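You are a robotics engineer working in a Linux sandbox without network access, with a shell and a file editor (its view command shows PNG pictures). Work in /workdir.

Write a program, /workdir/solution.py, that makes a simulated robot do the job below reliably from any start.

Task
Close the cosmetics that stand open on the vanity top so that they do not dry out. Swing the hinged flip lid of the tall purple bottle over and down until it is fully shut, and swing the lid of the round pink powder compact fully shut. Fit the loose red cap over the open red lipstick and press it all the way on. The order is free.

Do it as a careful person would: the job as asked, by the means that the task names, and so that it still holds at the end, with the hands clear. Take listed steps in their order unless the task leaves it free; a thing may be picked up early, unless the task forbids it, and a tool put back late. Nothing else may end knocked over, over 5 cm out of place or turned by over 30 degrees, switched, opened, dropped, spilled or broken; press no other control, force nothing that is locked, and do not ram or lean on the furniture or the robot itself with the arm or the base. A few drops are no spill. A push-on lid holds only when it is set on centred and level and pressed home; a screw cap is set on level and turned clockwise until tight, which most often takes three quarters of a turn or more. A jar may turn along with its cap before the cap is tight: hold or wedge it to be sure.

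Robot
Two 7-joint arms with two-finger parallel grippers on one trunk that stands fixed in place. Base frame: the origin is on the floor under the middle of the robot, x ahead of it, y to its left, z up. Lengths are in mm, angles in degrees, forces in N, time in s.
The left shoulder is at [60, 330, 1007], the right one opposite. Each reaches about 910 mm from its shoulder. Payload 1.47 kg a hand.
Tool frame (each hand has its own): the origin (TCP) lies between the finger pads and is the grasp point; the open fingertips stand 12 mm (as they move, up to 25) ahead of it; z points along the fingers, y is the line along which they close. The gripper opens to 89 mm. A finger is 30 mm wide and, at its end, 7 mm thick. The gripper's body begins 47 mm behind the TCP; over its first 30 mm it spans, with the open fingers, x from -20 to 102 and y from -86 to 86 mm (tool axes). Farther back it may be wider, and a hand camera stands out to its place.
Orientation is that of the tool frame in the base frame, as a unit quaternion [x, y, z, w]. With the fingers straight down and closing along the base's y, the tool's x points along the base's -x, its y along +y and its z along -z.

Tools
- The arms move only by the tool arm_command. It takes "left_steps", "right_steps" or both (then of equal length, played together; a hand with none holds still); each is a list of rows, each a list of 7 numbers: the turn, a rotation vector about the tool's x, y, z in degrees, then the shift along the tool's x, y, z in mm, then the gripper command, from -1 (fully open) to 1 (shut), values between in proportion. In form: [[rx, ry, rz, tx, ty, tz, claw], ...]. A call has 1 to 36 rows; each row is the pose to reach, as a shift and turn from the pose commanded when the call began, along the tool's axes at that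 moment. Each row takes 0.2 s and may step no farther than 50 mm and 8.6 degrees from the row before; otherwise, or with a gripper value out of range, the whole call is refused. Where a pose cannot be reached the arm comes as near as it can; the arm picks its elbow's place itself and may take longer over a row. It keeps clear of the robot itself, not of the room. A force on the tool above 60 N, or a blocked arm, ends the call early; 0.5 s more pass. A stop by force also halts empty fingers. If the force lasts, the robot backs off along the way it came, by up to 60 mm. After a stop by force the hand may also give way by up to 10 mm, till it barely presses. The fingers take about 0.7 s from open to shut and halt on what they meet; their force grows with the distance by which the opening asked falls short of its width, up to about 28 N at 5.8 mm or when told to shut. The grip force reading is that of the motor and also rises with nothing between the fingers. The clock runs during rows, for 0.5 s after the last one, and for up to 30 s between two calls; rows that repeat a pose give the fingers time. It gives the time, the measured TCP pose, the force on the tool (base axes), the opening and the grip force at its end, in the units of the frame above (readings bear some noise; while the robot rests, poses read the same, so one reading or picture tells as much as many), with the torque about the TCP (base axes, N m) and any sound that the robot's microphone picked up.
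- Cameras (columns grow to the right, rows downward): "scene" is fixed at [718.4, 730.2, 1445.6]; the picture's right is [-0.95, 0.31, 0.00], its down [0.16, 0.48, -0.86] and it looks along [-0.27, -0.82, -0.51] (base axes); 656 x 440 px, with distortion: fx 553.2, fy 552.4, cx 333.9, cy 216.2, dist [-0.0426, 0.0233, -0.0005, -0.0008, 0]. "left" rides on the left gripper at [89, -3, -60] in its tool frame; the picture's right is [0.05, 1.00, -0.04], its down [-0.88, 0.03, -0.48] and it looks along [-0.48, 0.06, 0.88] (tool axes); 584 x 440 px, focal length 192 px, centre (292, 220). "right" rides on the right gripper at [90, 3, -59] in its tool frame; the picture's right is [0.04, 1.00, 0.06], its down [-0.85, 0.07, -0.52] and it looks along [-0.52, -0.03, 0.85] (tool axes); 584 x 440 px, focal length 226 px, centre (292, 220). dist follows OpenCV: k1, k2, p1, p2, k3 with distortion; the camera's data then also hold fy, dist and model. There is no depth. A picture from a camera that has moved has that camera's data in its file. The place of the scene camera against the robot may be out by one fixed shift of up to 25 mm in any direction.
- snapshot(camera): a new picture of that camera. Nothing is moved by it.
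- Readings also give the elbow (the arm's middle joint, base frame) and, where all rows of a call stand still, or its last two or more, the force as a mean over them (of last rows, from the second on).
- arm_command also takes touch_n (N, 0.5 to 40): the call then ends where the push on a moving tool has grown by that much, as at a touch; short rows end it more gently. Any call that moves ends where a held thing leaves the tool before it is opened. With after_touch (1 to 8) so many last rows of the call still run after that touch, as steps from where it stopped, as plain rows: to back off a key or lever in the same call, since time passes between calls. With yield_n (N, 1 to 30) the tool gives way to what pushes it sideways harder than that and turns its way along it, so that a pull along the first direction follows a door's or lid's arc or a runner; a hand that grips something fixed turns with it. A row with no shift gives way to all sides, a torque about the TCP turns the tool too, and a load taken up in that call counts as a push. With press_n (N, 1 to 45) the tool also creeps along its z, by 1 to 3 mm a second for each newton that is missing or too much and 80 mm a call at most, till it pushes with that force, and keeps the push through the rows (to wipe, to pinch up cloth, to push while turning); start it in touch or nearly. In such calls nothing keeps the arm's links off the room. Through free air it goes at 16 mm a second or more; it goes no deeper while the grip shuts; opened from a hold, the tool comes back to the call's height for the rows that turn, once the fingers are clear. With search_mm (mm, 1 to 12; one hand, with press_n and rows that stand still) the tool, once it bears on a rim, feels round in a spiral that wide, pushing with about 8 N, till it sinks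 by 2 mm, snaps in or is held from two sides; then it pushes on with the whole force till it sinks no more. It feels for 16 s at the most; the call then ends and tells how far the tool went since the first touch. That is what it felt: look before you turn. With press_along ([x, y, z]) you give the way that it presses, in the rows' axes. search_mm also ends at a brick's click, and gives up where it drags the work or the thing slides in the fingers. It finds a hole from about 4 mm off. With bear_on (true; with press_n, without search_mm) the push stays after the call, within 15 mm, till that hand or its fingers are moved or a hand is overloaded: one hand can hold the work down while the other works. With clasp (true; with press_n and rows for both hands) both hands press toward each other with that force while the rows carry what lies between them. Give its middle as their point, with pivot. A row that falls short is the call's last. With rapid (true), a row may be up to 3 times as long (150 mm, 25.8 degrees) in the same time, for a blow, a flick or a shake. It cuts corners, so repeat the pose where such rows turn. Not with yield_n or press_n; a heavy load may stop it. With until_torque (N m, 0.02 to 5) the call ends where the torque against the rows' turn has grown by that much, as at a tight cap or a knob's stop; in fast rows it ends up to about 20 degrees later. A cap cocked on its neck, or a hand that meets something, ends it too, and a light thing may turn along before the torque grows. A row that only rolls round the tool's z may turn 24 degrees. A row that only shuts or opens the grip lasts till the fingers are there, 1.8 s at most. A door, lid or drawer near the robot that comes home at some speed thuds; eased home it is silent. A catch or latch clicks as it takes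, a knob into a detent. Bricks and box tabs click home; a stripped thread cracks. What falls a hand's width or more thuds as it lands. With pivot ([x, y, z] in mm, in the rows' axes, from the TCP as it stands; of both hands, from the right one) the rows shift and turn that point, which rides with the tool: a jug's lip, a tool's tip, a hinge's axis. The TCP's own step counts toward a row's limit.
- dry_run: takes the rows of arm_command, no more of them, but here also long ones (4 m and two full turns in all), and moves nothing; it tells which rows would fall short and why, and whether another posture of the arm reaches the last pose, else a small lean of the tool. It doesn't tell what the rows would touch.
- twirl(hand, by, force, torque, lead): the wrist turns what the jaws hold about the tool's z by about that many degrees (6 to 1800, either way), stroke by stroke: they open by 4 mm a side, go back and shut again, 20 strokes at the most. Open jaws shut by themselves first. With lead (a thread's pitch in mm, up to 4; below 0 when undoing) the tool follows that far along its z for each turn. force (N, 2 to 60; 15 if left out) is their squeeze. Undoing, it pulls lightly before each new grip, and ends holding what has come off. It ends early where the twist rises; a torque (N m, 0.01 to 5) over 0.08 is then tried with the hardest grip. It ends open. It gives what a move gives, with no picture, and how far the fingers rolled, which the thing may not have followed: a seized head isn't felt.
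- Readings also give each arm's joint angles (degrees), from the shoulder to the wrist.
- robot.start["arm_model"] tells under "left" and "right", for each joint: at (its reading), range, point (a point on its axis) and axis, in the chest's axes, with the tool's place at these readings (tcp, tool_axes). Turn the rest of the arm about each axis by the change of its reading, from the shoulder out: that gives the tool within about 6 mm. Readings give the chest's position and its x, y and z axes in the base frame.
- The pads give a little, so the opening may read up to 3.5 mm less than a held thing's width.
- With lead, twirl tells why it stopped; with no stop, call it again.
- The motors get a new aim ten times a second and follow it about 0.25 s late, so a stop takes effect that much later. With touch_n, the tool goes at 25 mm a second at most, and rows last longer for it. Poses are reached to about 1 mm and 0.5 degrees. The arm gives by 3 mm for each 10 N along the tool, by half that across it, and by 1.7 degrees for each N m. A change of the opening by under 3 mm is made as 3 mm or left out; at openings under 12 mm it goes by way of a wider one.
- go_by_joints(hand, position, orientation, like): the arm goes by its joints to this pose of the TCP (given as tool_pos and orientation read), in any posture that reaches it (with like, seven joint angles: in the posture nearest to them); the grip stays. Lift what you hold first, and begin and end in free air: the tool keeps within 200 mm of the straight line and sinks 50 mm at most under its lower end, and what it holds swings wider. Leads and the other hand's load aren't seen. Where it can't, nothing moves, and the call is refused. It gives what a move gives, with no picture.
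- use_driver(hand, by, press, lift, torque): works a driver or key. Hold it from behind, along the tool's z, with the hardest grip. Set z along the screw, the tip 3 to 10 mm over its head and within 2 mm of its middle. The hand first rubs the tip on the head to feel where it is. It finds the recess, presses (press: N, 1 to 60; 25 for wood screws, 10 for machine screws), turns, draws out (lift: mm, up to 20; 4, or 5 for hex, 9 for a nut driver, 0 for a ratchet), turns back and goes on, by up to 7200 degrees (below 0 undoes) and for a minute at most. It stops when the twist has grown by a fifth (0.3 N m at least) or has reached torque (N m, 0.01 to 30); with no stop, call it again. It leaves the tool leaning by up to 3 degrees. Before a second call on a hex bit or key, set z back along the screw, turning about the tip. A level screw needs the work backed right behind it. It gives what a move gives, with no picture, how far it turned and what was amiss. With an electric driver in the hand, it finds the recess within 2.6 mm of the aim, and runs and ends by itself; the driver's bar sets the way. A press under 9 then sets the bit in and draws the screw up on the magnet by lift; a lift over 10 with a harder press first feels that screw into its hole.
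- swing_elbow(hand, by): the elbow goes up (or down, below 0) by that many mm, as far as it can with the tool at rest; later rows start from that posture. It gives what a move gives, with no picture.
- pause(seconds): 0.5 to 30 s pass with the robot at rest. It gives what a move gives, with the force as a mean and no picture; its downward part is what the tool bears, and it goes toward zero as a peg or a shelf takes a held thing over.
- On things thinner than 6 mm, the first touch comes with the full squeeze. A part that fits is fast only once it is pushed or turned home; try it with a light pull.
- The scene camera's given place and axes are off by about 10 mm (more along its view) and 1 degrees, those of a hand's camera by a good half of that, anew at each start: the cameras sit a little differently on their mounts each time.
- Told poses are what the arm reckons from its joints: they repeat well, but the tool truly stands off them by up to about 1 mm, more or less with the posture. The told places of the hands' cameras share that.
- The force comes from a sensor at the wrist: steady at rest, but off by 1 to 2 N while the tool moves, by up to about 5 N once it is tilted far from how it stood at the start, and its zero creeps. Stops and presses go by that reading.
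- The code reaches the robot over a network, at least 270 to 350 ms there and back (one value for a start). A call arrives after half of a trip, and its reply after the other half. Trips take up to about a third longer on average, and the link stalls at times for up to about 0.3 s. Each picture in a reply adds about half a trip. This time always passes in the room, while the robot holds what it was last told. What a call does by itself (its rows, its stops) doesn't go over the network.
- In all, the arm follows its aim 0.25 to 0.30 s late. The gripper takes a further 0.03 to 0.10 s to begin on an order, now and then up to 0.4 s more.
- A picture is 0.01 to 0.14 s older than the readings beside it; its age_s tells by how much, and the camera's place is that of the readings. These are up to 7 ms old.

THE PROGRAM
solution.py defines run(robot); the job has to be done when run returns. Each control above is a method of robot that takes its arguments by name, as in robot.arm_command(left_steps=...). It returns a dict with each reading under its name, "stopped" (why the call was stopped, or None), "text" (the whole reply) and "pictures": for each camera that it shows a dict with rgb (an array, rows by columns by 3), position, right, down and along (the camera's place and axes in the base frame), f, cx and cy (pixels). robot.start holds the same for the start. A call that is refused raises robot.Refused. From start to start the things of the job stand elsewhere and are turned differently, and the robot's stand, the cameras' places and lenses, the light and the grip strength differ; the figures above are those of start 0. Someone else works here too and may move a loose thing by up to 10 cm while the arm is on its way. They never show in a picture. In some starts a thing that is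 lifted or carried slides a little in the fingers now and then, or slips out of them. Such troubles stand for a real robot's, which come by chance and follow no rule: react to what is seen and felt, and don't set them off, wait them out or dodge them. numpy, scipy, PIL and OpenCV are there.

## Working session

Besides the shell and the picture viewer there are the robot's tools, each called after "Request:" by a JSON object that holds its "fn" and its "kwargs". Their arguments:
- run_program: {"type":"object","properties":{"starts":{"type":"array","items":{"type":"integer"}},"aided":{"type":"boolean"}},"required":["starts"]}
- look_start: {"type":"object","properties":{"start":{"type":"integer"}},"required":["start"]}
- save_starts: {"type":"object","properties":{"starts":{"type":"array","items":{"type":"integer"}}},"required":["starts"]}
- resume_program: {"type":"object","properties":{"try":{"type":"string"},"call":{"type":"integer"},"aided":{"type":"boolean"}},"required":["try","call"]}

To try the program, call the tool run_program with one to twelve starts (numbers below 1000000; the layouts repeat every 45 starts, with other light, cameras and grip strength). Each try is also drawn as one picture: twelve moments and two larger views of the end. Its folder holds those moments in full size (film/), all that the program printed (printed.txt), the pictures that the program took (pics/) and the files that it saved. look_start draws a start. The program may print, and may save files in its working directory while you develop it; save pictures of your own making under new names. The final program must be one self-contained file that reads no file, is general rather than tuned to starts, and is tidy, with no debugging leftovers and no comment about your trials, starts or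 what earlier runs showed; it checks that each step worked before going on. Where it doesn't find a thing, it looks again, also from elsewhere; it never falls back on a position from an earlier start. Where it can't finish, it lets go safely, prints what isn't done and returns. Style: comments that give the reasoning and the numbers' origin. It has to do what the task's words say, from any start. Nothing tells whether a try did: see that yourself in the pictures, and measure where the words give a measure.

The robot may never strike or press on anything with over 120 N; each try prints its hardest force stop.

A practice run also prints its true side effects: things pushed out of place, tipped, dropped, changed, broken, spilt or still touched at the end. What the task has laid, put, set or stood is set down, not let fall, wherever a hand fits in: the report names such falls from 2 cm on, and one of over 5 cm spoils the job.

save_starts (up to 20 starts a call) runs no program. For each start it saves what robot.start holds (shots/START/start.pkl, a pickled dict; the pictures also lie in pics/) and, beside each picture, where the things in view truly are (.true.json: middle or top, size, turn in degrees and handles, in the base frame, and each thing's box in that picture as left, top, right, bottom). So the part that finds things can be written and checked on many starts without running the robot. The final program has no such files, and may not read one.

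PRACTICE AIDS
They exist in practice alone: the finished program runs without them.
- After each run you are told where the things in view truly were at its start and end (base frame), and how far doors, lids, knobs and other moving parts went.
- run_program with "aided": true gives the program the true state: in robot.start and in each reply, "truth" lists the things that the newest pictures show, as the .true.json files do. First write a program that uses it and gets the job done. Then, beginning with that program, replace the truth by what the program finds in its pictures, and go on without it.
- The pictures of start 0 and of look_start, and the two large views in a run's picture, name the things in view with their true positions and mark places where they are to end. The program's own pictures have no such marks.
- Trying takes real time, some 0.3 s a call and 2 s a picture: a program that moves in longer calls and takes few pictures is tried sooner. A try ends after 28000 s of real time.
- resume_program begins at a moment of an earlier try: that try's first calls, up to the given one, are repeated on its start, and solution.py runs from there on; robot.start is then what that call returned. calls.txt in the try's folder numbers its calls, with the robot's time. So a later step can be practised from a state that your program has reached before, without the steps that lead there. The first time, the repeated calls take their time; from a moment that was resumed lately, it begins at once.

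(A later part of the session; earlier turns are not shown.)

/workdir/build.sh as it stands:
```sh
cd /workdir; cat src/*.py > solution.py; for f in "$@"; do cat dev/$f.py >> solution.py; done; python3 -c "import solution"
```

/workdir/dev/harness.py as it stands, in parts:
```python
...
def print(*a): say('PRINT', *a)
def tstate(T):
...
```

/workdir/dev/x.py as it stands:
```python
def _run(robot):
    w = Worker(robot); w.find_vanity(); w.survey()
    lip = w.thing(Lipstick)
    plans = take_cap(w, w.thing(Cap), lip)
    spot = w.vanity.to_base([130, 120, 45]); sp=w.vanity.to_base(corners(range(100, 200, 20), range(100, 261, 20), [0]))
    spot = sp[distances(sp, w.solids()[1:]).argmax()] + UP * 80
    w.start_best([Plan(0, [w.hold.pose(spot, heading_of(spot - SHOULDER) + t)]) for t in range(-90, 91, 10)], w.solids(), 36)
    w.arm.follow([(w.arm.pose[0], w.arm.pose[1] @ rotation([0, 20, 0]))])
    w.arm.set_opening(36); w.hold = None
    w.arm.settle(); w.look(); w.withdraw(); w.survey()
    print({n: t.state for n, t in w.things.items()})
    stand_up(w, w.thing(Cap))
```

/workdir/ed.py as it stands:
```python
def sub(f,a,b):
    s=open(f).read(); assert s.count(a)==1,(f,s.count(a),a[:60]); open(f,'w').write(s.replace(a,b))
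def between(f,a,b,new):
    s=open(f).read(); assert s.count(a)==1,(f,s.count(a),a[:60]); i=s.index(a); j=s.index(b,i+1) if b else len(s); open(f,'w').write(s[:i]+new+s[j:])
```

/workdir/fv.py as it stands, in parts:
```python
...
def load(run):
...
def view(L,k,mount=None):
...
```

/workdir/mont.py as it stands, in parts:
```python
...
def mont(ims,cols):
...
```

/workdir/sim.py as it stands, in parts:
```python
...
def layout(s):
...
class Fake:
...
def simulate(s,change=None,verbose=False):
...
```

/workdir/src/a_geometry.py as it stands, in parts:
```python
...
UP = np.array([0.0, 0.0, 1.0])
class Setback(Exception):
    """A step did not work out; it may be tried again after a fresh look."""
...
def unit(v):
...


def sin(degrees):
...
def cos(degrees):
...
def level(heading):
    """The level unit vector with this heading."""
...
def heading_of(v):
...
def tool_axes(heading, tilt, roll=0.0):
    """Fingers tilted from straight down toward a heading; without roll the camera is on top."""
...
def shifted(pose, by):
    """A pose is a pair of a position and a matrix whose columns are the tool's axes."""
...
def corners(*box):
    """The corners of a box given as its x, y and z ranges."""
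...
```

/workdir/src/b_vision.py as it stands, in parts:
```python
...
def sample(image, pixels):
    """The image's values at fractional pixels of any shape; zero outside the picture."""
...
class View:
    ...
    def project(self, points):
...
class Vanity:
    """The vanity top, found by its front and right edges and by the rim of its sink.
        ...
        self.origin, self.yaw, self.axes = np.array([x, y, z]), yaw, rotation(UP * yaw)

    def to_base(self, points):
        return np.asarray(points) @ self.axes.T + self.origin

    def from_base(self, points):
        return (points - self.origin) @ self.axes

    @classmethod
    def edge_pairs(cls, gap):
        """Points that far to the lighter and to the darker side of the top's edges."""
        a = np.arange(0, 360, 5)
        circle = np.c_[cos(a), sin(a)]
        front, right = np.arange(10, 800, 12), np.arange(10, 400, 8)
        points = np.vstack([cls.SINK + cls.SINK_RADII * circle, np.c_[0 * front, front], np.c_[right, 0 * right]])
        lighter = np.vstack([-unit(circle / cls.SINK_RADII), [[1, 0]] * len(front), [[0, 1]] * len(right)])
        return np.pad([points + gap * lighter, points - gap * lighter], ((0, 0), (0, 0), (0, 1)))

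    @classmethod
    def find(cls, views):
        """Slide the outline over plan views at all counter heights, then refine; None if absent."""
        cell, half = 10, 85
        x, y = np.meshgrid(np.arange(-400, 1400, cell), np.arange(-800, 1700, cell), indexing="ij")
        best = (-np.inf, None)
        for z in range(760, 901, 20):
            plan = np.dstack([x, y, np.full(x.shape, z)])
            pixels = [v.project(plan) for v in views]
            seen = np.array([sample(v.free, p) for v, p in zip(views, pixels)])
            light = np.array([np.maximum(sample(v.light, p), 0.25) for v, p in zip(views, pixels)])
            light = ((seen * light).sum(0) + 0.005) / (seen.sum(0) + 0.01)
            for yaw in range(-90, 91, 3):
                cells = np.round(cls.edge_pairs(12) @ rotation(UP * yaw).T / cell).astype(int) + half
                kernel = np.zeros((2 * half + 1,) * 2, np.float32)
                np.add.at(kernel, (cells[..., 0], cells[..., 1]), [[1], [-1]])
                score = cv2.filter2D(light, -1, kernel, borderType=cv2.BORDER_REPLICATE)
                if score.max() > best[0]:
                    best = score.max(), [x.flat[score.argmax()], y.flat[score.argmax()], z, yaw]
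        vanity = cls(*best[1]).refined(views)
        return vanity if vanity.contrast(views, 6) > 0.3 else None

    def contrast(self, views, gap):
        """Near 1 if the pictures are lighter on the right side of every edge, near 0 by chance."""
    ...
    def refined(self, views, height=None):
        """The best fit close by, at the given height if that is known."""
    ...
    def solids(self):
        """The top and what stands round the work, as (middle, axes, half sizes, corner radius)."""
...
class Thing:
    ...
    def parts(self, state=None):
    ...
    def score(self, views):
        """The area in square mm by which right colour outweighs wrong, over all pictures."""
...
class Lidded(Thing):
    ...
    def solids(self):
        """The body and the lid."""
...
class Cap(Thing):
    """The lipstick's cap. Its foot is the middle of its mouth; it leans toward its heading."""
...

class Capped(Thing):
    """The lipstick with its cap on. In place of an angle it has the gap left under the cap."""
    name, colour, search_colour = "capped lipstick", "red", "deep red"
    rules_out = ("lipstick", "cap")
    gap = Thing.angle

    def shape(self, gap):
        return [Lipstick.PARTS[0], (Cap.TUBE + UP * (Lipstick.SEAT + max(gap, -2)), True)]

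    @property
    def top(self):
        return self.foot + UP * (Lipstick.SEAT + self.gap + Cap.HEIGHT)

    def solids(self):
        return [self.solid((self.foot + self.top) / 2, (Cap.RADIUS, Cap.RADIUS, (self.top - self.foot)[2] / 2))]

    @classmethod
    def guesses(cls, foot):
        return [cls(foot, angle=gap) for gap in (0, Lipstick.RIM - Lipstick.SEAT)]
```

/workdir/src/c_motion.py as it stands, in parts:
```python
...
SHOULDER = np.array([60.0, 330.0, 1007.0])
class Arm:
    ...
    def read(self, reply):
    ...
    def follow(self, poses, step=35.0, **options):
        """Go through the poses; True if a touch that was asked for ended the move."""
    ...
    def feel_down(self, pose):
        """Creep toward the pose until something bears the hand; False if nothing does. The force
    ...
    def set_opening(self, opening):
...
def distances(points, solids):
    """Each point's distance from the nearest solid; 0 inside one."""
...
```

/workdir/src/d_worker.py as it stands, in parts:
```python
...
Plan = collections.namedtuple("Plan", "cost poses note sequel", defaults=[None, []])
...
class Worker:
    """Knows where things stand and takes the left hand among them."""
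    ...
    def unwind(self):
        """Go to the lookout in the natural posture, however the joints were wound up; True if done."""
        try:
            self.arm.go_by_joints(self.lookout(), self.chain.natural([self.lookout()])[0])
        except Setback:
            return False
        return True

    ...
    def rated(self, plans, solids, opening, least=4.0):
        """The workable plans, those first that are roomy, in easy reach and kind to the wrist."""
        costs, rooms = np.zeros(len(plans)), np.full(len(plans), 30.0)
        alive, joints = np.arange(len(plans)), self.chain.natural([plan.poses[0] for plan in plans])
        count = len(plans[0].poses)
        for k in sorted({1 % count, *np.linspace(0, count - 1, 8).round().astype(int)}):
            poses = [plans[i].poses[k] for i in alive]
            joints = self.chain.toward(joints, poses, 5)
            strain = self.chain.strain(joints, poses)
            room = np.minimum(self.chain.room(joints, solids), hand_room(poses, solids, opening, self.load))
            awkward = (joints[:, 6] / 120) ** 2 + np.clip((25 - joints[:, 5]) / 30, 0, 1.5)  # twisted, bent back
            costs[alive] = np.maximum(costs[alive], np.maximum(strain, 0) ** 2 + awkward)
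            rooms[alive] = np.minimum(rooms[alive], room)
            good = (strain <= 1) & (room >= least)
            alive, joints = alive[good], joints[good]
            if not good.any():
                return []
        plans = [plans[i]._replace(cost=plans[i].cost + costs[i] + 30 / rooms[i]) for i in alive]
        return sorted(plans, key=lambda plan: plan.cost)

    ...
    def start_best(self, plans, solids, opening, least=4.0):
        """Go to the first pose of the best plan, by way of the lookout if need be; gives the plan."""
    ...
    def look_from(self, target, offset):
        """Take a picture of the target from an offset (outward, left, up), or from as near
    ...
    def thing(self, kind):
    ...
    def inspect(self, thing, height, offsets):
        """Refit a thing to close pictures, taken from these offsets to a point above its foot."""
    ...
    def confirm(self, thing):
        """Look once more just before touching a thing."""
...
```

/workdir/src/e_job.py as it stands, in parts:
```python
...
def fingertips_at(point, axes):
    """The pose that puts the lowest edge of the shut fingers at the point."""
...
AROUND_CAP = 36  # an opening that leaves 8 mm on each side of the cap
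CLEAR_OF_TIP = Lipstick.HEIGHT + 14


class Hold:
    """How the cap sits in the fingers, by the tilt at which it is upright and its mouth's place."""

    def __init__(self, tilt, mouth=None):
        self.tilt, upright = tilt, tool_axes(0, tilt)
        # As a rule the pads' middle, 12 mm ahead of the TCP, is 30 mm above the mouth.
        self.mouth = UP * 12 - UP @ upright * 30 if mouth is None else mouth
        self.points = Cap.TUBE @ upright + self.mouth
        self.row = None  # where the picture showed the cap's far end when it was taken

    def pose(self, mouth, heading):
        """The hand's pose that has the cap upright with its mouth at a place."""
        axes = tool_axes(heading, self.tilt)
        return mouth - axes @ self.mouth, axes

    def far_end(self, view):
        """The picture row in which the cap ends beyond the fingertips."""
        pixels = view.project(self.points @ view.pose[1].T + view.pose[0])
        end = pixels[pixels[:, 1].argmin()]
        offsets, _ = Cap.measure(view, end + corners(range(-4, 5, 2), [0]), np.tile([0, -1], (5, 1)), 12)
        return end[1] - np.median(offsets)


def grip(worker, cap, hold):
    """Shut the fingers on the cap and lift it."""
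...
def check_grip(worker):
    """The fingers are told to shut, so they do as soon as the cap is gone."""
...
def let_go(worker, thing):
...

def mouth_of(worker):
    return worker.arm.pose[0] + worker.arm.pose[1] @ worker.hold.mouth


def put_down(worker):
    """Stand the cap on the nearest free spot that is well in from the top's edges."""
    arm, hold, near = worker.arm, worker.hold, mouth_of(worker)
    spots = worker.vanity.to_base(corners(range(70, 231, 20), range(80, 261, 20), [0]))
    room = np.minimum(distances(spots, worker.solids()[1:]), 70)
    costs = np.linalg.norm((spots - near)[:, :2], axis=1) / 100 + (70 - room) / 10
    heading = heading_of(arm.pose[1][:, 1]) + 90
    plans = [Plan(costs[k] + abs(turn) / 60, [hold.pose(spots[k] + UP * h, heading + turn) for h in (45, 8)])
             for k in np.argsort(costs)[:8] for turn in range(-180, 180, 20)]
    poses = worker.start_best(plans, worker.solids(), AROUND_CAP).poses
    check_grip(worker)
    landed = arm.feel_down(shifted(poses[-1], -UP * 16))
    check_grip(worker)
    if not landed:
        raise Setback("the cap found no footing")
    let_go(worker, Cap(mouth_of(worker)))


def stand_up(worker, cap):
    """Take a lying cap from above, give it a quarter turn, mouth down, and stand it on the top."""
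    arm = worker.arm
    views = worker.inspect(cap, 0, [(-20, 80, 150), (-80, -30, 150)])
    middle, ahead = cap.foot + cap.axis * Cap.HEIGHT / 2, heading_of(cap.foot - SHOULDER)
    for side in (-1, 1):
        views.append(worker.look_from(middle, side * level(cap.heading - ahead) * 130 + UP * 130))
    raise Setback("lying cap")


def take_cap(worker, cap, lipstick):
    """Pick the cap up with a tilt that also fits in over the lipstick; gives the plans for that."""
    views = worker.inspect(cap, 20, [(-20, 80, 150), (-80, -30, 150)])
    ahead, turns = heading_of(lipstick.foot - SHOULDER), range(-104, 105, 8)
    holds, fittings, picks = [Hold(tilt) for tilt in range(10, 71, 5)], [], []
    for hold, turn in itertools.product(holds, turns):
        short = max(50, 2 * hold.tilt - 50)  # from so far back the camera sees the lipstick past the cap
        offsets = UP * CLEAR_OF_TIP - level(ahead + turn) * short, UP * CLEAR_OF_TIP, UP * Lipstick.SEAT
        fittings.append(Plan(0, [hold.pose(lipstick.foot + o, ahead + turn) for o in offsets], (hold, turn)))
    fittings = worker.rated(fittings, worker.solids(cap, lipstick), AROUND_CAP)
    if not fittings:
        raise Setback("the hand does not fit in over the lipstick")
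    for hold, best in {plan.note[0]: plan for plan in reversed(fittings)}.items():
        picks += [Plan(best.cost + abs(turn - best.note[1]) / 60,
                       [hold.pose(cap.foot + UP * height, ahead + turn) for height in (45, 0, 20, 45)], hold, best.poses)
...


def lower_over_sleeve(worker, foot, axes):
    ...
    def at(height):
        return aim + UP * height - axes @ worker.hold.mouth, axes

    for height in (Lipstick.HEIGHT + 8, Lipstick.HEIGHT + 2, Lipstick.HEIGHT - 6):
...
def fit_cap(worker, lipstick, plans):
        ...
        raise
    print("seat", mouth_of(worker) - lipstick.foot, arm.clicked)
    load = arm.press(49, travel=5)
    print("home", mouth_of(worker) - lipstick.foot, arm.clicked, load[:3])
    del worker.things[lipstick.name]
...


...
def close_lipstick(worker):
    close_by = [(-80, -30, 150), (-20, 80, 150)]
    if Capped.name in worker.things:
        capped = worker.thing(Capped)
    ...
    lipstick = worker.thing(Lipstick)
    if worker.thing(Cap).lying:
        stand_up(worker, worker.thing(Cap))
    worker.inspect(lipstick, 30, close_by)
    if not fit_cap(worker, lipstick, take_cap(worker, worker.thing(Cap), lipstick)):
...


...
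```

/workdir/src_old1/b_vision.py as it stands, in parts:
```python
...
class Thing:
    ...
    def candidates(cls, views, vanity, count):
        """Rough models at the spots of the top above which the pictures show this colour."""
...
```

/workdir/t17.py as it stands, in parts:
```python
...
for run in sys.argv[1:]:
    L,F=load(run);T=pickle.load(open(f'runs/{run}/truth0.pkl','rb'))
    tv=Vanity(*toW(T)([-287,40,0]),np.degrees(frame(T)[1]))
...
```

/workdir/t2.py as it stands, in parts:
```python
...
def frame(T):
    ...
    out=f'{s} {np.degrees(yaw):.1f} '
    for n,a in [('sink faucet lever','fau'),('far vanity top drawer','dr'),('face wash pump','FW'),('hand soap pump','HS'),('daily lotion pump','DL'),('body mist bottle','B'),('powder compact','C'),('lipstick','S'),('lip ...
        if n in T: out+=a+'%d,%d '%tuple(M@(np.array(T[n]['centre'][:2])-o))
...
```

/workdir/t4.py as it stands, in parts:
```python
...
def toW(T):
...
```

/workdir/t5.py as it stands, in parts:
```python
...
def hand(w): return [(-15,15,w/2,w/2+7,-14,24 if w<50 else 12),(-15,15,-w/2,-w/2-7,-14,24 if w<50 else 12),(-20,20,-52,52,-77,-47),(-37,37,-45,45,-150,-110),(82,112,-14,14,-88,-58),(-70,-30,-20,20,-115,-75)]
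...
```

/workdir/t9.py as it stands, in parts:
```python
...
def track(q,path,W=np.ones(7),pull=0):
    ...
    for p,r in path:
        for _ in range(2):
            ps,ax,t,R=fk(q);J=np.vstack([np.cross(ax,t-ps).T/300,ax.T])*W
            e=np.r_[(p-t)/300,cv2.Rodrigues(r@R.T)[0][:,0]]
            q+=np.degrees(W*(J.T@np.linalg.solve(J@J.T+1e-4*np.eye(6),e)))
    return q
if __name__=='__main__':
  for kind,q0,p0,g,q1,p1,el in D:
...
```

```bash
cd /workdir && cat > t19.py <<'E'
from fv import *
L,F=load('015_start3');T=L[-1]['truth']['lipstick cap'];print(T)
ims=[]
for k in range(len(L)-4,len(L)):
    v=view(L,k);c=v.project(np.array(T['centre'])).astype(int)
    ims.append(cv2.resize(np.ascontiguousarray(v.rgb[c[1]-40:c[1]+40,c[0]-40:c[0]+40,::-1].astype('u1')),(260,260),interpolation=cv2.INTER_CUBIC));print(v.origin-T['centre'])
L,F=load('015_start13');T=pickle.load(open(f'runs/015_start13/truth0.pkl','rb'))
from t2 import frame
from t4 import toW
tv=Vanity(*toW(T)([-287,45,0]),np.degrees(frame(T)[1]));vs=[view(L,k) for k in range(len(L))]
print(tv.contrast(vs,6),tv.contrast(vs,12),tv.refined(vs).contrast(vs,6),tv.origin,tv.yaw,L[-1]['mount'])
top=mont(ims,4);ims=[]
for v in vs[:2]:
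    im=np.ascontiguousarray(v.rgb[...,::-1].astype('u1'))
    for p in v.project(tv.to_base(tv.edge_pairs(0)[0])): cv2.circle(im,tuple(p.astype(int).tolist()),1,(0,255,0),-1)
    ims.append(cv2.resize(im,(520,392)))
cv2.imwrite('v/a.png',np.vstack([top,np.hstack(ims)]))
E
python3 t19.py 2>&1 | tail -7
```

```text
{'name': 'lipstick cap', 'centre': [700.0, -2.0, 820.0], 'size': [21.0, 20.0, 44.0], 'yaw': 41.0, 'tilt': 89, 'foot_top_z': [809.0, 830.0]}
[ 33.3  64.5 149.8]
[-72.   -5.3 149.5]
[-73.3 -13.4 289.8]
[-51.6  78.5 159.4]
0.7608265 0.71857804 0.7645526 [ 495.2 -113.4  827. ] -5.553796946851069 [-0.5 -0.5 -0.5  0.7  0.9 -0.4]
```

View /workdir/v/a.png

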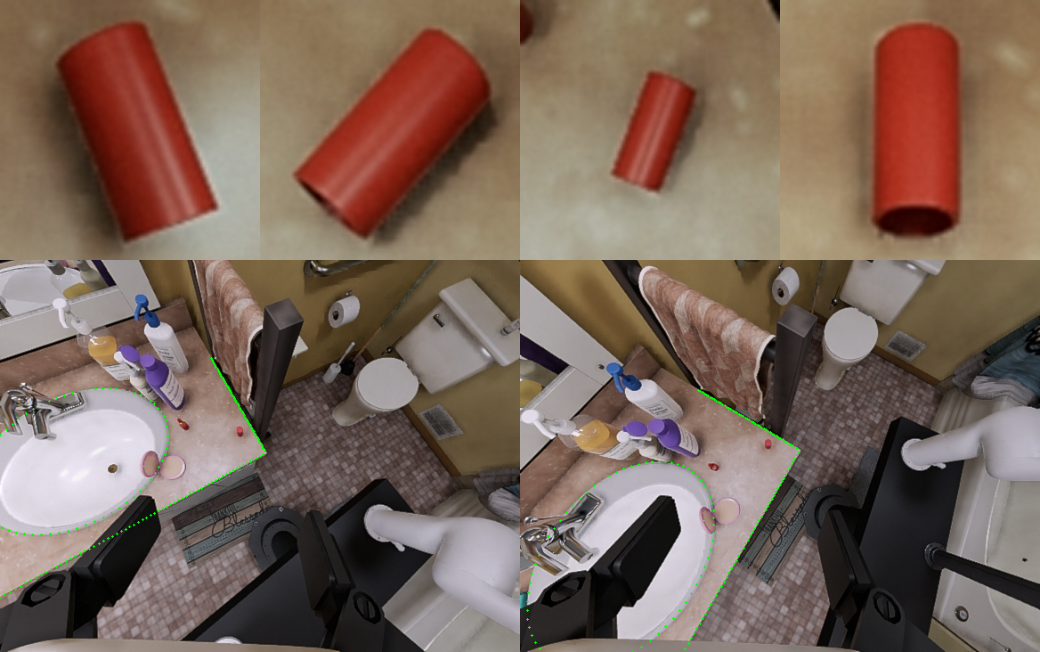

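```bash
cd /workdir && cat > t20.py <<'E'
from fv import *
from t2 import frame
from t4 import toW
import time
_r=Vanity.refined
def refined(self,*a):
    r=_r(self,*a);print('   ',np.r_[tv.from_base(self.origin),self.yaw-tv.yaw],'->',np.r_[tv.from_base(r.origin),r.yaw-tv.yaw],'%.2f'%r.contrast(a[0],6));return r
Vanity.refined=refined
for run in sys.argv[1:]:
    L,F=load(run);T=pickle.load(open(f'runs/{run}/truth0.pkl','rb'))
    tv=Vanity(*toW(T)([-287,45,0]),np.degrees(frame(T)[1]));t=time.time()
    print(run,[round(heading_of(l['p']-SHOULDER)) for l in L[:3]],round(heading_of(tv.to_base([200,200,0])-SHOULDER)))
    Vanity.find([view(L,k,L[2]['mount']) for k in range(3)])
E
python3 t20.py 015_start13 015_start3 014_start{26,0,2,12,9,5} 013_start{7,11}
```

```text
015_start13 [-40, -28, -52] -22
    [ 918.1 -299.1  -47.   -84.4] -> [ 932.7 -295.5  -54.8  -84.1] 0.09
015_start3 [-27, -15, -38] -17
    [  6.3  -3.8 -10.    0.5] -> [-0.  -1.8 -0.2  0.1] 0.71
014_start26 [-29, -17, -41] -26
    [ 5.7  1.5 -6.   0.5] -> [-1.3  2.4 -1.2 -0.2] 0.76
014_start0 [-18, -6, -30] -14
    [-1.3  6.7  1.  -0.3] -> [ 0.1 -1.   0.7 -0.3] 0.76
014_start2 [-27, -15, -39] -16
    [-6.5  3.3 12.  -0.7] -> [ 1.8  0.8  5.4 -0. ] 0.80
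014_start12 [26, 38, 14] 29
    [-9.5  7.5 -3.  -0.5] -> [-2.4 -3.   0.4  0.2] 0.69
014_start9 [-28, -16, -40] -23
    [-11.    4.7  -2.   -1.4] -> [-1.5 -1.6 -0.2 -0.1] 0.78
014_start5 [-29, -17, -41] -18
    [ 5.5 -1.6 -1.   1. ] -> [-2.1  1.   0.2 -0.3] 0.74
013_start7 [-26, -14, -38] -10
    [-2.   0.8  3.   0.5] -> [-1.9 -0.4  0.6  0. ] 0.83
013_start11 [-18, -6, -30] -12
    [-0.4  1.3  5.   0.4] -> [-0.6  0.7  1.1 -0.1] 0.71
```

```bash
cd /workdir
python3 - <<'E'
from ed import *
V='src/b_vision.py';M='src/c_motion.py';W='src/d_worker.py';J='src/e_job.py';G='src/a_geometry.py'
sub(V,"        best = (-np.inf, None)\n","        candidates = []\n")
between(V,"                if score.max() > best[0]:","        return vanity if","""                candidates.append(cls(x.flat[score.argmax()], y.flat[score.argmax()], z, yaw))
        candidates.sort(key=lambda rough: -rough.contrast(views, 12))
        vanity = max((rough.refined(views) for rough in candidates[:3]), key=lambda fine: fine.contrast(views, 3))
""")
between(V,'''    @classmethod
    def guesses(cls, foot):
        """It stands''',"class Capped",'''    @classmethod
    def lying_on(cls, spot, heading):
        return cls(spot + UP * cls.RADIUS - level(heading) * cls.HEIGHT / 2, heading, 90)

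    @classmethod
    def guesses(cls, foot):
        """It stands on its mouth or, after a fall, lies on its side."""
        return [cls(foot)] + [cls.lying_on(foot + level(heading) * along, heading)
                              for heading in range(0, 180, 15) for along in (-10, 0, 10)]


''')
between(J,"class Hold:","    def far_end",'''class Hold:
    """How the cap sits in the fingers: the hand's tilt at which it can rest on the top, and the
    spot it then rests on, in tool axes. A lying cap also has a turn against the hand's heading."""

    def __init__(self, tilt, spot=None, turn=None):
        self.tilt, self.turn, axes = tilt, turn, tool_axes(0, tilt)
        # As a rule the pads' middle, 12 mm ahead of the TCP, is 30 mm above the mouth.
        self.spot = UP * 12 - UP @ axes * 30 if spot is None else spot
        self.points = self.cap(np.zeros(3), 0).parts()[0][0] @ axes + self.spot
        self.row = None  # where the picture showed the cap's far end when it was taken

    def pose(self, spot, heading):
        """The hand's pose, with this heading, that has the cap on the spot."""
        axes = tool_axes(heading, self.tilt)
        return spot - axes @ self.spot, axes

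    def cap(self, spot, heading):
        return Cap(spot) if self.turn is None else Cap.lying_on(spot, heading + self.turn)

    def place(self, pose):
        """The spot and the heading that go with a pose of the hand."""
        return pose[0] + pose[1] @ self.spot, heading_of(pose[1][:, 1]) + 90

''')
between(J,"def mouth_of(worker):","def take_cap",'''def put_down(worker):
    """Set the cap on the nearest free spot that is well in from the top's edges."""
    arm, hold = worker.arm, worker.hold
    near, wanted = hold.place(arm.pose)
    spots = worker.vanity.to_base(corners(range(60, 231, 20), range(80, 261, 20), [0]))
    room = np.minimum(distances(spots, worker.solids()[1:]), 70)
    costs = np.linalg.norm((spots - near)[:, :2], axis=1) / 100 + (70 - room) / 10
    turns = range(-180, 180, 20)
    if hold.turn is not None:
        # With its closed end toward the sink, a lying cap can be reached for standing it up.
        wanted, turns = worker.vanity.yaw + 80 - hold.turn, range(-30, 31, 10)
    plans = [Plan(costs[k] + abs(turn) / 60, [hold.pose(spots[k] + UP * h, wanted + turn) for h in (45, 8)])
             for k in np.argsort(costs)[:12] for turn in turns]
    poses = worker.start_best(plans, worker.solids(), AROUND_CAP).poses
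    check_grip(worker)
    landed = arm.feel_down(shifted(poses[-1], -UP * 16))
    check_grip(worker)
    if not landed:
        raise Setback("the cap found no footing")
    let_go(worker, hold.cap(*hold.place(arm.pose)))


def find_mouth(worker, cap):
    """Look at a lying cap's ends and turn its model round if the mouth is at the other one."""
    views = worker.inspect(cap, 0, CLOSE_BY)
    along = level(cap.heading - heading_of(cap.foot - SHOULDER))
    for side in (-1, 1):
        with contextlib.suppress(Setback):  # one end may be out of sight
            views.append(worker.look_from(cap.middle, side * along * 130 + UP * 130))
    votes = 0
    for view, side in itertools.product(views, (-1, 1)):
        end = cap.middle + side * cap.axis * Cap.HEIGHT / 2
        facing = unit(view.origin - end) @ cap.axis * side
        face, flank = sample(view.rgb[..., 0], view.project(np.array([end + UP * 2, cap.middle + UP * Cap.RADIUS])))
        if facing > 0.1: print("end", side, round(facing, 2), face, flank, face / flank)
        votes += max(facing - 0.25, 0) * side * (face - 0.5 * flank)
    if votes < 0:
        cap.state = Cap.lying_on(cap.spot, cap.heading + 180).state


def right_cap(worker, cap):
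    """Take a lying cap and stand it on its mouth, or else lay it so that this can be done next.

    For the quarter turn to end with the hand above the top, it has to begin with the hand
    leaning over the closed end by 20 degrees or more, the camera underneath.
    """
    find_mouth(worker, cap)
    depth, plans = Cap.RADIUS - 3, []  # below the cap's axis; that is 3 mm above the top
    for turn, tilt in itertools.product((0, 180), range(-35, 61, 5)):
        axes, stands = tool_axes(cap.heading + turn, tilt), turn == 0 and tilt <= -20
        # The slanted pads then cross the cap's axis round a point 32 mm from the mouth.
        along = 32 - depth * cos(2 * tilt) / sin(2 * tilt) if stands else Cap.HEIGHT / 2
        pose = fingertips_at(cap.foot + cap.axis * along - UP * depth, axes)
        hold = Hold(tilt + 90, (cap.foot - pose[0]) @ axes) if stands else Hold(tilt, (cap.spot - pose[0]) @ axes, turn)
        plans.append(Plan(0 if stands else 5, [shifted(pose, UP * height) for height in (45, 25, 8)], hold))
    _, poses, hold, _ = worker.start_best(plans, worker.solids(cap), AROUND_CAP)
    worker.arm.set_opening(AROUND_CAP)
    worker.confirm(cap)
    worker.arm.follow([shifted(poses[-1], -UP * 8)], step=5)
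    grip(worker, cap, hold)
    put_down(worker)


''')
s=open(J).read()
s=s.replace('''        return aim + UP * height - axes @ worker.hold.mouth, axes
''','''        return aim + UP * height - axes @ worker.hold.spot, axes

    def mouth():
        return worker.hold.place(arm.pose)[0]
''').replace('print("seat", mouth_of(worker)','print("seat", worker.hold.place(arm.pose)[0]').replace('print("home", mouth_of(worker)','print("home", worker.hold.place(arm.pose)[0]').replace("mouth_of(worker)","mouth()")
s=s.replace("    close_by = [(-80, -30, 150), (-20, 80, 150)]\n","").replace("close_by","CLOSE_BY").replace("[(-20, 80, 150), (-80, -30, 150)]","CLOSE_BY[::-1]")
s=s.replace("CLEAR_OF_TIP = ","CLOSE_BY = [(-80, -30, 150), (-20, 80, 150)]  # places to look from: outward, left, up\nCLEAR_OF_TIP = ",1)
s=s.replace('''    if worker.thing(Cap).lying:
        stand_up(worker, worker.thing(Cap))
''','''    for _ in range(2):
        if worker.thing(Cap).lying:
            right_cap(worker, worker.thing(Cap))
    if worker.thing(Cap).lying:
        raise Setback("the cap could not be stood up")
''')
open(J,'w').write(s)
sub('dev/x.py',"    stand_up(w, w.thing(Cap))","    close_lipstick(w)")
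E
python3 t20.py 015_start13 015_start3 014_start{26,12} ; sh build.sh harness
cat > t21.py <<'E'
"""offline: lying caps at random places/headings"""
from sim import *
import sim
rng=np.random.default_rng(int(sys.argv[1]))
S.find_mouth=lambda w,c:w.inspect(c,0,CLOSE_BY)
for s in (0,1,2,3,4,5,6,7,8,9,11,12,13,20,26,31):
    def change(things,van):
        while True:
            p=[rng.uniform(20,260),rng.uniform(15,200),0];sp=van.to_base(p)
            if distances(sp+UP*10,[x for n,t in things.items() if n!='cap' for x in t.solids()[:1]])>30: break
        h=rng.uniform(-180,180);things['cap']=Cap.lying_on(sp,van.yaw+h);print(np.round(p[:2]),round(h),end=' : ')
    simulate(s,change)
E
export OMP_NUM_THREADS=1 OPENBLAS_NUM_THREADS=1; (python3 t21.py 1 > /tmp/a.txt 2>&1 & python3 t21.py 2 > /tmp/b.txt 2>&1; wait); cat /tmp/a.txt /tmp/b.txt | sed -E 's/(swin|push) [0-9.]+ t[0-9]+ \| //g; s/Setback: //g' | cut -c1-170
```

```text
015_start13 [-40, -28, -52] -22
    [ 4.4  3.9 -7.  -0.4] -> [-1.8 10.6  2.6 -0.4] 0.43
    [-5.5  2.9 13.  -0.4] -> [-1.   0.9  4.1 -0. ] 0.73
    [-6.5 12.9 33.  -0.4] -> [-0.6  0.5  4.1  0. ] 0.73
015_start3 [-27, -15, -38] -17
    [ 6.3 -3.8 10.   0.5] -> [-0.  -1.9 -0.2  0.1] 0.71
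    [  6.3  -3.8 -10.    0.5] -> [-0.  -1.8 -0.2  0.1] 0.71
    [-3.3  6.6 30.   0.5] -> [-0.4 -1.7 -0.3  0.1] 0.71
014_start26 [-29, -17, -41] -26
    [ 5.7  1.5 -6.   0.5] -> [-1.3  2.4 -1.2 -0.2] 0.76
    [ 5.7  1.5 14.   0.5] -> [ 1.3  1.  -1.3  0.1] 0.76
    [ 4.6 11.4 34.   0.5] -> [ 1.7 15.6 25.4  0. ] 0.48
014_start12 [26, 38, 14] 29
    [-9.5  7.5 -3.  -0.5] -> [-2.4 -3.   0.4  0.2] 0.69
    [-1.8  1.2 17.  -0.5] -> [-2.4 -3.   0.3  0.2] 0.69
    [ 5.9 -5.2 -3.   2.5] -> [-2.5 -3.   0.3  0.2] 0.69
[143. 191.] -128 : 0 righ 3.0 t35 | put_ 6.3 t55 | take 5.0 t25 | fit_ 2.2 t25 unw 6 3s
[248.  73.] -28 : 1 !there is no clear way for the hand. | !there is no clear way for the hand. | !there is no clear way for the hand. | !there is no clear way for the ha
[219.  91.] 18 : 2 righ 8.5 t35 | put_ 5.4 t35 | righ 8.2 t25 | put_ 4.5 t25 | !the cap could not be stood up. | righ 8.5 t30 | put_ 4.9 t30 | righ 8.5 t30 | put_ 4.9 t30
[ 27. 154.] 14 : 3 righ 2.7 t25 | put_ 6.4 t65 | take 4.2 t20 | fit_ 1.9 t20 unw 6 3s
[52. 90.] -107 : 4 righ 3.4 t20 | put_ 8.3 t70 | take 3.0 t10 | fit_ 1.1 t10 unw 6 3s
[ 87. 105.] 173 : 5 righ 7.7 t5 | put_ 5.0 t5 | righ 9.4 t5 | put_ 4.5 t5 | !the cap could not be stood up. | righ 9.4 t5 | put_ 4.5 t5 | righ 9.4 t5 | put_ 4.5 t5 | !the
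[150.  66.] -122 : 6 righ 8.2 t5 | put_ 5.1 t5 | righ 8.0 t5 | put_ 4.5 t5 | !the cap could not be stood up. | righ 3.7 t35 | put_ 6.3 t55 | take 4.2 t15 | fit_ 2.1 t15 u
[ 48. 130.] 100 : 7 righ 5.5 t25 | put_ 7.9 t65 | take 11.6 t65 | fit_ 6.9 t65 unw 6 5s
[167. 185.] -166 : 8 righ 3.7 t25 | put_ 6.9 t65 | take 3.1 t10 | fit_ 1.0 t10 unw 6 3s
[147. 100.] -158 : 9 righ 3.2 t35 | put_ 6.3 t55 | take 3.2 t15 | fit_ 1.1 t15 unw 6 3s
[162.  63.] 122 : 11 righ 3.7 t30 | put_ 7.9 t60 | take 4.3 t20 | fit_ 2.0 t20 unw 6 3s
[201.  42.] 115 : 12 !there is no clear way for the hand. | !there is no clear way for the hand. | !there is no clear way for the hand. | !there is no clear way for the h
[ 66. 163.] -111 : 13 righ 2.9 t35 | put_ 5.2 t55 | take 4.9 t35 | fit_ 1.7 t35 unw 6 3s
[227. 177.] -10 : 20 righ 9.3 t50 | put_ 6.0 t50 | righ 3.1 t20 | put_ 6.0 t70 | take 4.7 t25 | fit_ 2.2 t25 unw 6 3s
[86. 16.] 52 : 26 !there is no clear way for the hand. | !there is no clear way for the hand. | !there is no clear way for the hand. | !there is no clear way for the hand
[251.  43.] -6 : 31 !there is no clear way for the hand. | !there is no clear way for the hand. | !there is no clear way for the hand. | !there is no clear way for the ha
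[83. 70.] 113 : 0 righ 3.7 t25 | put_ 6.5 t65 | take 5.0 t25 | fit_ 2.2 t25 unw 6 3s
[ 42. 126.] 82 : 1 righ 3.2 t25 | put_ 5.9 t65 | take 3.0 t10 | fit_ 1.0 t10 unw 6 3s
[65. 25.] -81 : 2 righ 8.4 t30 | put_ 4.8 t30 | righ 3.1 t25 | put_ 5.7 t65 | take 6.2 t50 | fit_ 2.2 t50 unw 6 6s
[178. 119.] -126 : 3 righ 6.5 t20 | put_ 5.8 t70 | take 4.0 t25 | fit_ 1.5 t25 unw 6 3s
[114.  50.] -55 : 4 righ 8.9 t25 | put_ 6.8 t25 | righ 3.0 t30 | put_ 5.9 t60 | take 3.0 t10 | fit_ 1.1 t10 unw 6 3s
[143. 180.] 99 : 5 righ 3.2 t30 | put_ 7.8 t60 | take 2.9 t10 | fit_ 1.0 t10 unw 6 3s
[133. 143.] -141 : 6 righ 9.3 t5 | put_ 5.7 t5 | righ 8.0 t5 | put_ 4.5 t5 | !the cap could not be stood up. | righ 3.7 t35 | put_ 6.3 t55 | take 4.2 t15 | fit_ 2.1 t15 u
[45. 52.] 138 : 7 righ 4.9 t35 | put_ 8.9 t55 | !there is no clear way back for the hand. | !there is no clear way back for the hand. | !there is no clear way back for th
[183. 172.] 52 : 8 righ 7.9 t5 | put_ 4.6 t5 | righ 8.6 t20 | put_ 4.8 t20 | !the cap could not be stood up. | righ 8.6 t20 | put_ 4.8 t20 | righ 8.6 t20 | put_ 4.8 t20 |
[118. 111.] 34 : 9 righ 3.5 t20 | put_ 5.5 t70 | take 3.2 t15 | fit_ 1.1 t15 unw 6 3s
[227.  96.] 141 : 11 !there is no clear way for the hand. | !there is no clear way for the hand. | !there is no clear way for the hand. | !there is no clear way for the h
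[101. 112.] -102 : 12 righ 7.9 t15 | put_ 4.7 t15 | righ 8.2 t15 | put_ 4.3 t15 | !the cap could not be stood up. | righ 8.2 t15 | put_ 4.3 t15 | righ 8.2 t15 | put_ 4.3 
[44. 22.] 73 : 13 righ 3.1 t35 | put_ 6.1 t55 | take 4.9 t30 | fit_ 2.0 t30 unw 6 3s
[130. 181.] 121 : 20 righ 3.3 t35 | put_ 6.4 t55 | take 4.7 t25 | fit_ 2.2 t25 unw 6 3s
[118.  51.] -118 : 26 !there is no clear way for the hand. | !there is no clear way for the hand. | !there is no clear way for the hand. | !there is no clear way for the 
[ 63. 127.] -139 : 31 righ 7.9 t20 | put_ 5.1 t20 | righ 3.0 t30 | put_ 6.7 t60 | take 3.1 t10 | fit_ 1.1 t10 unw 6 3s
```

```bash
cd /workdir && python3 - <<'E'
from ed import *
J='src/e_job.py'
between(J,"def put_down(worker):","    check_grip(worker)\n    landed",'''def lying_grasp(cap, tilt, turn=0):
    """A plan to take a lying cap, with the fingers' lowest edge 3 mm above the top.

    For a quarter turn to leave the mouth down and the hand above the top, the hand has to
    begin leaning over the closed end by 20 degrees or more, with the camera underneath.
    Otherwise the cap can only be laid down elsewhere.
    """
    axes, stands, depth = tool_axes(cap.heading + turn, tilt), turn == 0 and tilt <= -20, Cap.RADIUS - 3
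    # For standing it up, the slanted pads cross its axis round a point 32 mm from the mouth.
    along = 32 - depth * cos(2 * tilt) / sin(2 * tilt) if stands else Cap.HEIGHT / 2
    pose = fingertips_at(cap.foot + cap.axis * along - UP * depth, axes)
    hold = Hold(tilt + 90, (cap.foot - pose[0]) @ axes) if stands else Hold(tilt, (cap.spot - pose[0]) @ axes, turn)
    return Plan(0 if stands else 15, [shifted(pose, UP * height) for height in (45, 25, 8)], (hold, pose))


def put_down(worker):
    """Set the cap on the nearest free spot that is well in from the top's edges."""
    arm, hold, solids = worker.arm, worker.hold, worker.solids()
    near, facing = hold.place(arm.pose)
    spots = worker.vanity.to_base(corners(range(45, 226, 30), range(75, 286, 30), [0]))
    room = np.minimum(distances(spots, solids[1:]), 60)
    places = [(np.linalg.norm((spot - near)[:2]) / 100 + (60 - free) / 10 + abs(turn) / 60, spot, facing + turn)
              for spot, free in zip(spots, room) if free > 30 for turn in range(-180, 180, 20)]
    if hold.turn is not None:  # lay it only where it can be taken for standing up
        grasps = [Plan(cost, lying_grasp(hold.cap(*place), -25).poses, place) for cost, *place in places]
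        places = [(plan.cost, *plan.note) for plan in worker.rated(grasps, solids, AROUND_CAP, least=9)]
    plans = [Plan(cost, [hold.pose(spot + UP * height, heading) for height in (45, 8)]) for cost, spot, heading in places]
    poses = worker.start_best(plans, solids, AROUND_CAP).poses
''')
between(J,"def right_cap(","    grip(worker, cap, hold)\n    put_down",'''def right_cap(worker, cap):
    """Take a lying cap and stand it on its mouth, or else lay it so that this can be done next."""
    find_mouth(worker, cap)
    plans = [lying_grasp(cap, tilt, turn) for tilt in range(-35, 66, 5) for turn in (0, 180)]
    hold, pose = worker.start_best(plans, worker.solids(cap), AROUND_CAP).note
    worker.arm.set_opening(AROUND_CAP)
    worker.confirm(cap)
    worker.arm.follow([pose], step=5)
''')
sub('src/d_worker.py','''        costs, rooms = np.zeros(len(plans))''','''        if not plans:
            return []
        costs, rooms = np.zeros(len(plans))''')
E
sh build.sh harness; export OMP_NUM_THREADS=1 OPENBLAS_NUM_THREADS=1; (python3 t21.py 1 > /tmp/a.txt 2>&1 & python3 t21.py 2 > /tmp/b.txt 2>&1; wait); cat /tmp/a.txt /tmp/b.txt | sed -E 's/(swin|push) [0-9.]+ t[0-9]+ \| //g; s/Setback: //g' | grep '!' | cut -c1-170
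cat > t22.py <<'E'
from sim import *
S.find_mouth=lambda w,c:w.inspect(c,0,CLOSE_BY)
s,x,y,h=map(int,sys.argv[1:5])
def change(things,van): things['cap']=Cap.lying_on(van.to_base([x,y,0]),van.yaw+h)
simulate(s,change,True)
E
python3 t22.py 7 45 52 138 | grep -E "chose|PRINT" | head -14
```

```text
[248.  73.] -28 : 1 !there is no clear way for the hand. | !there is no clear way for the hand. | !there is no clear way for the hand. | !there is no clear way for the ha
[219.  91.] 18 : 2 righ 18.5 t35 | !there is no clear way for the hand. | !there is no clear way for the hand. | !there is no clear way for the hand. | !there is no clear
[150.  66.] -122 : 6 righ 18.2 t5 | !there is no clear way for the hand. | !there is no clear way for the hand. | !there is no clear way for the hand. | !there is no clea
[201.  42.] 115 : 12 !there is no clear way for the hand. | !there is no clear way for the hand. | !there is no clear way for the hand. | !there is no clear way for the h
[227. 177.] -10 : 20 righ 19.3 t50 | !there is no clear way for the hand. | !there is no clear way for the hand. | !there is no clear way for the hand. | !there is no cle
[86. 16.] 52 : 26 !there is no clear way for the hand. | !there is no clear way for the hand. | !there is no clear way for the hand. | !there is no clear way for the hand
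[251.  43.] -6 : 31 !there is no clear way for the hand. | !there is no clear way for the hand. | !there is no clear way for the hand. | !there is no clear way for the ha
[65. 25.] -81 : 2 righ 18.4 t30 | !there is no clear way for the hand. | !there is no clear way for the hand. | !there is no clear way for the hand. | !there is no clear 
[114.  50.] -55 : 4 righ 18.9 t25 | !there is no clear way for the hand. | !there is no clear way for the hand. | !there is no clear way for the hand. | !there is no clea
[183. 172.] 52 : 8 righ 17.9 t5 | !there is no clear way for the hand. | !there is no clear way for the hand. | !there is no clear way for the hand. | !there is no clear 
[227.  96.] 141 : 11 !there is no clear way for the hand. | !there is no clear way for the hand. | !there is no clear way for the hand. | !there is no clear way for the h
[101. 112.] -102 : 12 righ 17.9 t15 | !there is no clear way for the hand. | !there is no clear way for the hand. | !there is no clear way for the hand. | !there is no cl
[118.  51.] -118 : 26 !there is no clear way for the hand. | !there is no clear way for the hand. | !there is no clear way for the hand. | !there is no clear way for the 
[ 63. 127.] -139 : 31 righ 17.9 t20 | !there is no clear way for the hand. | !there is no clear way for the hand. | !there is no clear way for the hand. | !there is no cl
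 chose swing_by_pinch 0 1.5 42 h-64 t23 [ 45  13 -44 114  39  52 -53] cpu 0.1
 chose push_shut 0 1.0  h-32 t15 [ 69  16 -56 113  25  46 -33] cpu 0.1
 chose push_shut 0 3.0  h0 t35 [ 38  25 -35  89  12  36   4] cpu 0.1
 chose right_cap 0 4.9  h-36 t35 [ -9   5  41 142  17  -1 157] cpu 0.0
 chose put_down 0 6.8  h63 t55 [ 32  36  23  92 -59  93 137] cpu 0.1
 chose take_cap 0 11.5  h28 t60 [-62 -55 101 131 -14  22  94] cpu 0.1
 chose fit_cap 0 6.9  h12 t60 [-87 -50 106 120 -22  -1  80] cpu 0.0
PRINT slide 0
PRINT seat [-0.  0. 30.] True
PRINT home [-0.  0. 30.] True [0. 0. 0.]
PRINT The compact is closed.
PRINT The bottle is closed.
PRINT The lipstick is closed.
```

```bash
cd /workdir && python3 t22.py 8 183 172 52 | grep -E "chose|PRINT|plans" | sed -n 7,14p;  python3 t22.py 4 114 50 -55 | grep -E "chose|PRINT|plans" | sed -n 7,14p; cat > t23.py <<'E'
from sim import *
for s in map(int,sys.argv[1:]):
    T=layout(s);ts=S.tstate(T);fake=Fake(s);van=Vanity(*toW(T)([-287,45,0]),np.degrees(frame(T)[1]))
    w=Worker(fake);w.vanity=van
    for c in (Bottle,Compact,Lipstick):
        t=c([0,0,0]);t.state=ts[c.name];w.things[c.name]=t;t.state[4]=0
    for tilt in (-20,-30):
        ok=w.rated([Plan(0,lying_grasp(Cap.lying_on(van.to_base([x,y,0]),van.yaw+h),tilt).poses,(x,y,h)) for x in range(45,226,30) for y in range(75,286,30) for h in range(-180,180,20)],w.solids(),36,9)
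        print(s,tilt,len(ok),sorted(collections.Counter(p.note[2] for p in ok).items()),[(round(p.cost,1),p.note) for p in ok[:2]])
E
python3 t23.py 8 4 2 | sed 's/np.float64//g'
```

```text
 plans right_cap [17.9 18.1 18.2] 14 mount [0. 0. 0. 0. 0. 0.]
 chose right_cap 0 17.9  h-79 t5 [-80  -1  45 130   7  53  62] cpu 0.1
 plans put_down [] 0 mount [0. 0. 0. 0. 0. 0.]
 plans put_down [] 0 mount [0. 0. 0. 0. 0. 0.]
PRINT Setback: there is no clear way for the hand.
 plans put_down [] 0 mount [0. 0. 0. 0. 0. 0.]
 plans put_down [] 0 mount [0. 0. 0. 0. 0. 0.]
PRINT Setback: there is no clear way for the hand.
 plans right_cap [18.8 18.9 19.1] 7 mount [0. 0. 0. 0. 0. 0.]
 chose right_cap 0 18.8  h-59 t30 [ -6  46  46  86 -26  34 -18] cpu 0.1
 plans put_down [] 0 mount [0. 0. 0. 0. 0. 0.]
 plans put_down [] 0 mount [0. 0. 0. 0. 0. 0.]
PRINT Setback: there is no clear way for the hand.
 plans put_down [] 0 mount [0. 0. 0. 0. 0. 0.]
 plans put_down [] 0 mount [0. 0. 0. 0. 0. 0.]
PRINT Setback: there is no clear way for the hand.
8 -20 221 [(-180, 21), (-160, 18), (-140, 18), (-120, 16), (-100, 6), (-80, 5), (-60, 8), (-40, 5), (-20, 3), (0, 4), (20, 5), (40, 11), (60, 13), (80, 17), (100, 17), (120, 18), (140, 19), (160, 17)] [((2.7), (45, 285, 0)), ((2.7), (75, 105, -20))]
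8 -30 202 [(-180, 20), (-160, 17), (-140, 18), (-120, 14), (-100, 6), (-80, 3), (-60, 4), (-40, 3), (-20, 2), (0, 2), (20, 5), (40, 9), (60, 14), (80, 15), (100, 16), (120, 19), (140, 17), (160, 18)] [((2.7), (45, 285, 0)), ((2.7), (75, 105, -20))]
4 -20 158 [(-180, 16), (-160, 12), (-140, 13), (-120, 11), (-100, 10), (-80, 8), (-60, 5), (-40, 2), (-20, 2), (0, 3), (20, 4), (40, 6), (60, 11), (80, 11), (100, 12), (120, 11), (140, 14), (160, 7)] [((2.8), (45, 285, -60)), ((2.8), (45, 285, 40))]
4 -30 150 [(-180, 17), (-160, 16), (-140, 10), (-120, 9), (-100, 8), (-80, 6), (-60, 2), (40, 3), (60, 10), (80, 12), (100, 12), (120, 15), (140, 15), (160, 15)] [((2.8), (45, 285, 60)), ((2.9), (45, 255, 60))]
2 -20 271 [(-180, 24), (-160, 26), (-140, 22), (-120, 15), (-100, 13), (-80, 7), (-60, 7), (-40, 2), (-20, 5), (0, 8), (20, 9), (40, 15), (60, 19), (80, 16), (100, 21), (120, 24), (140, 24), (160, 14)] [((2.7), (45, 255, -20)), ((2.7), (45, 285, -20))]
2 -30 271 [(-180, 26), (-160, 26), (-140, 23), (-120, 15), (-100, 11), (-80, 7), (-60, 4), (-40, 2), (-20, 3), (0, 5), (20, 9), (40, 13), (60, 17), (80, 17), (100, 22), (120, 24), (140, 28), (160, 19)] [((2.7), (45, 255, -20)), ((2.7), (45, 285, -20))]
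```

```bash
cd /workdir && python3 - <<'E'
from ed import *
J='src/e_job.py'
sub(J,"worker.rated(grasps, solids, AROUND_CAP, least=9)","worker.rated(grasps, on_top, AROUND_CAP, least=14)")
sub(J,"    room = np.minimum(distances(spots, solids[1:]), 60)\n","    on_top = solids[1:]\n    room = np.minimum(distances(spots, on_top), 60)\n")
E
sh build.sh harness; export OMP_NUM_THREADS=1 OPENBLAS_NUM_THREADS=1; (python3 t21.py 1 > /tmp/a.txt 2>&1 & python3 t21.py 2 > /tmp/b.txt 2>&1; wait); cat /tmp/a.txt /tmp/b.txt | sed -E 's/(swin|push) [0-9.]+ t[0-9]+ \| //g; s/Setback: //g' | grep '!' | cut -c1-120; sh build.sh harness x
```

```text
[248.  73.] -28 : 1 !there is no clear way for the hand. | !there is no clear way for the hand. | !there is no clear way
[201.  42.] 115 : 12 !there is no clear way for the hand. | !there is no clear way for the hand. | !there is no clear wa
[86. 16.] 52 : 26 !there is no clear way for the hand. | !there is no clear way for the hand. | !there is no clear way f
[251.  43.] -6 : 31 !there is no clear way for the hand. | !there is no clear way for the hand. | !there is no clear way
[227.  96.] 141 : 11 !there is no clear way for the hand. | !there is no clear way for the hand. | !there is no clear wa
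[118.  51.] -118 : 26 !there is no clear way for the hand. | !there is no clear way for the hand. | !there is no clear w
```

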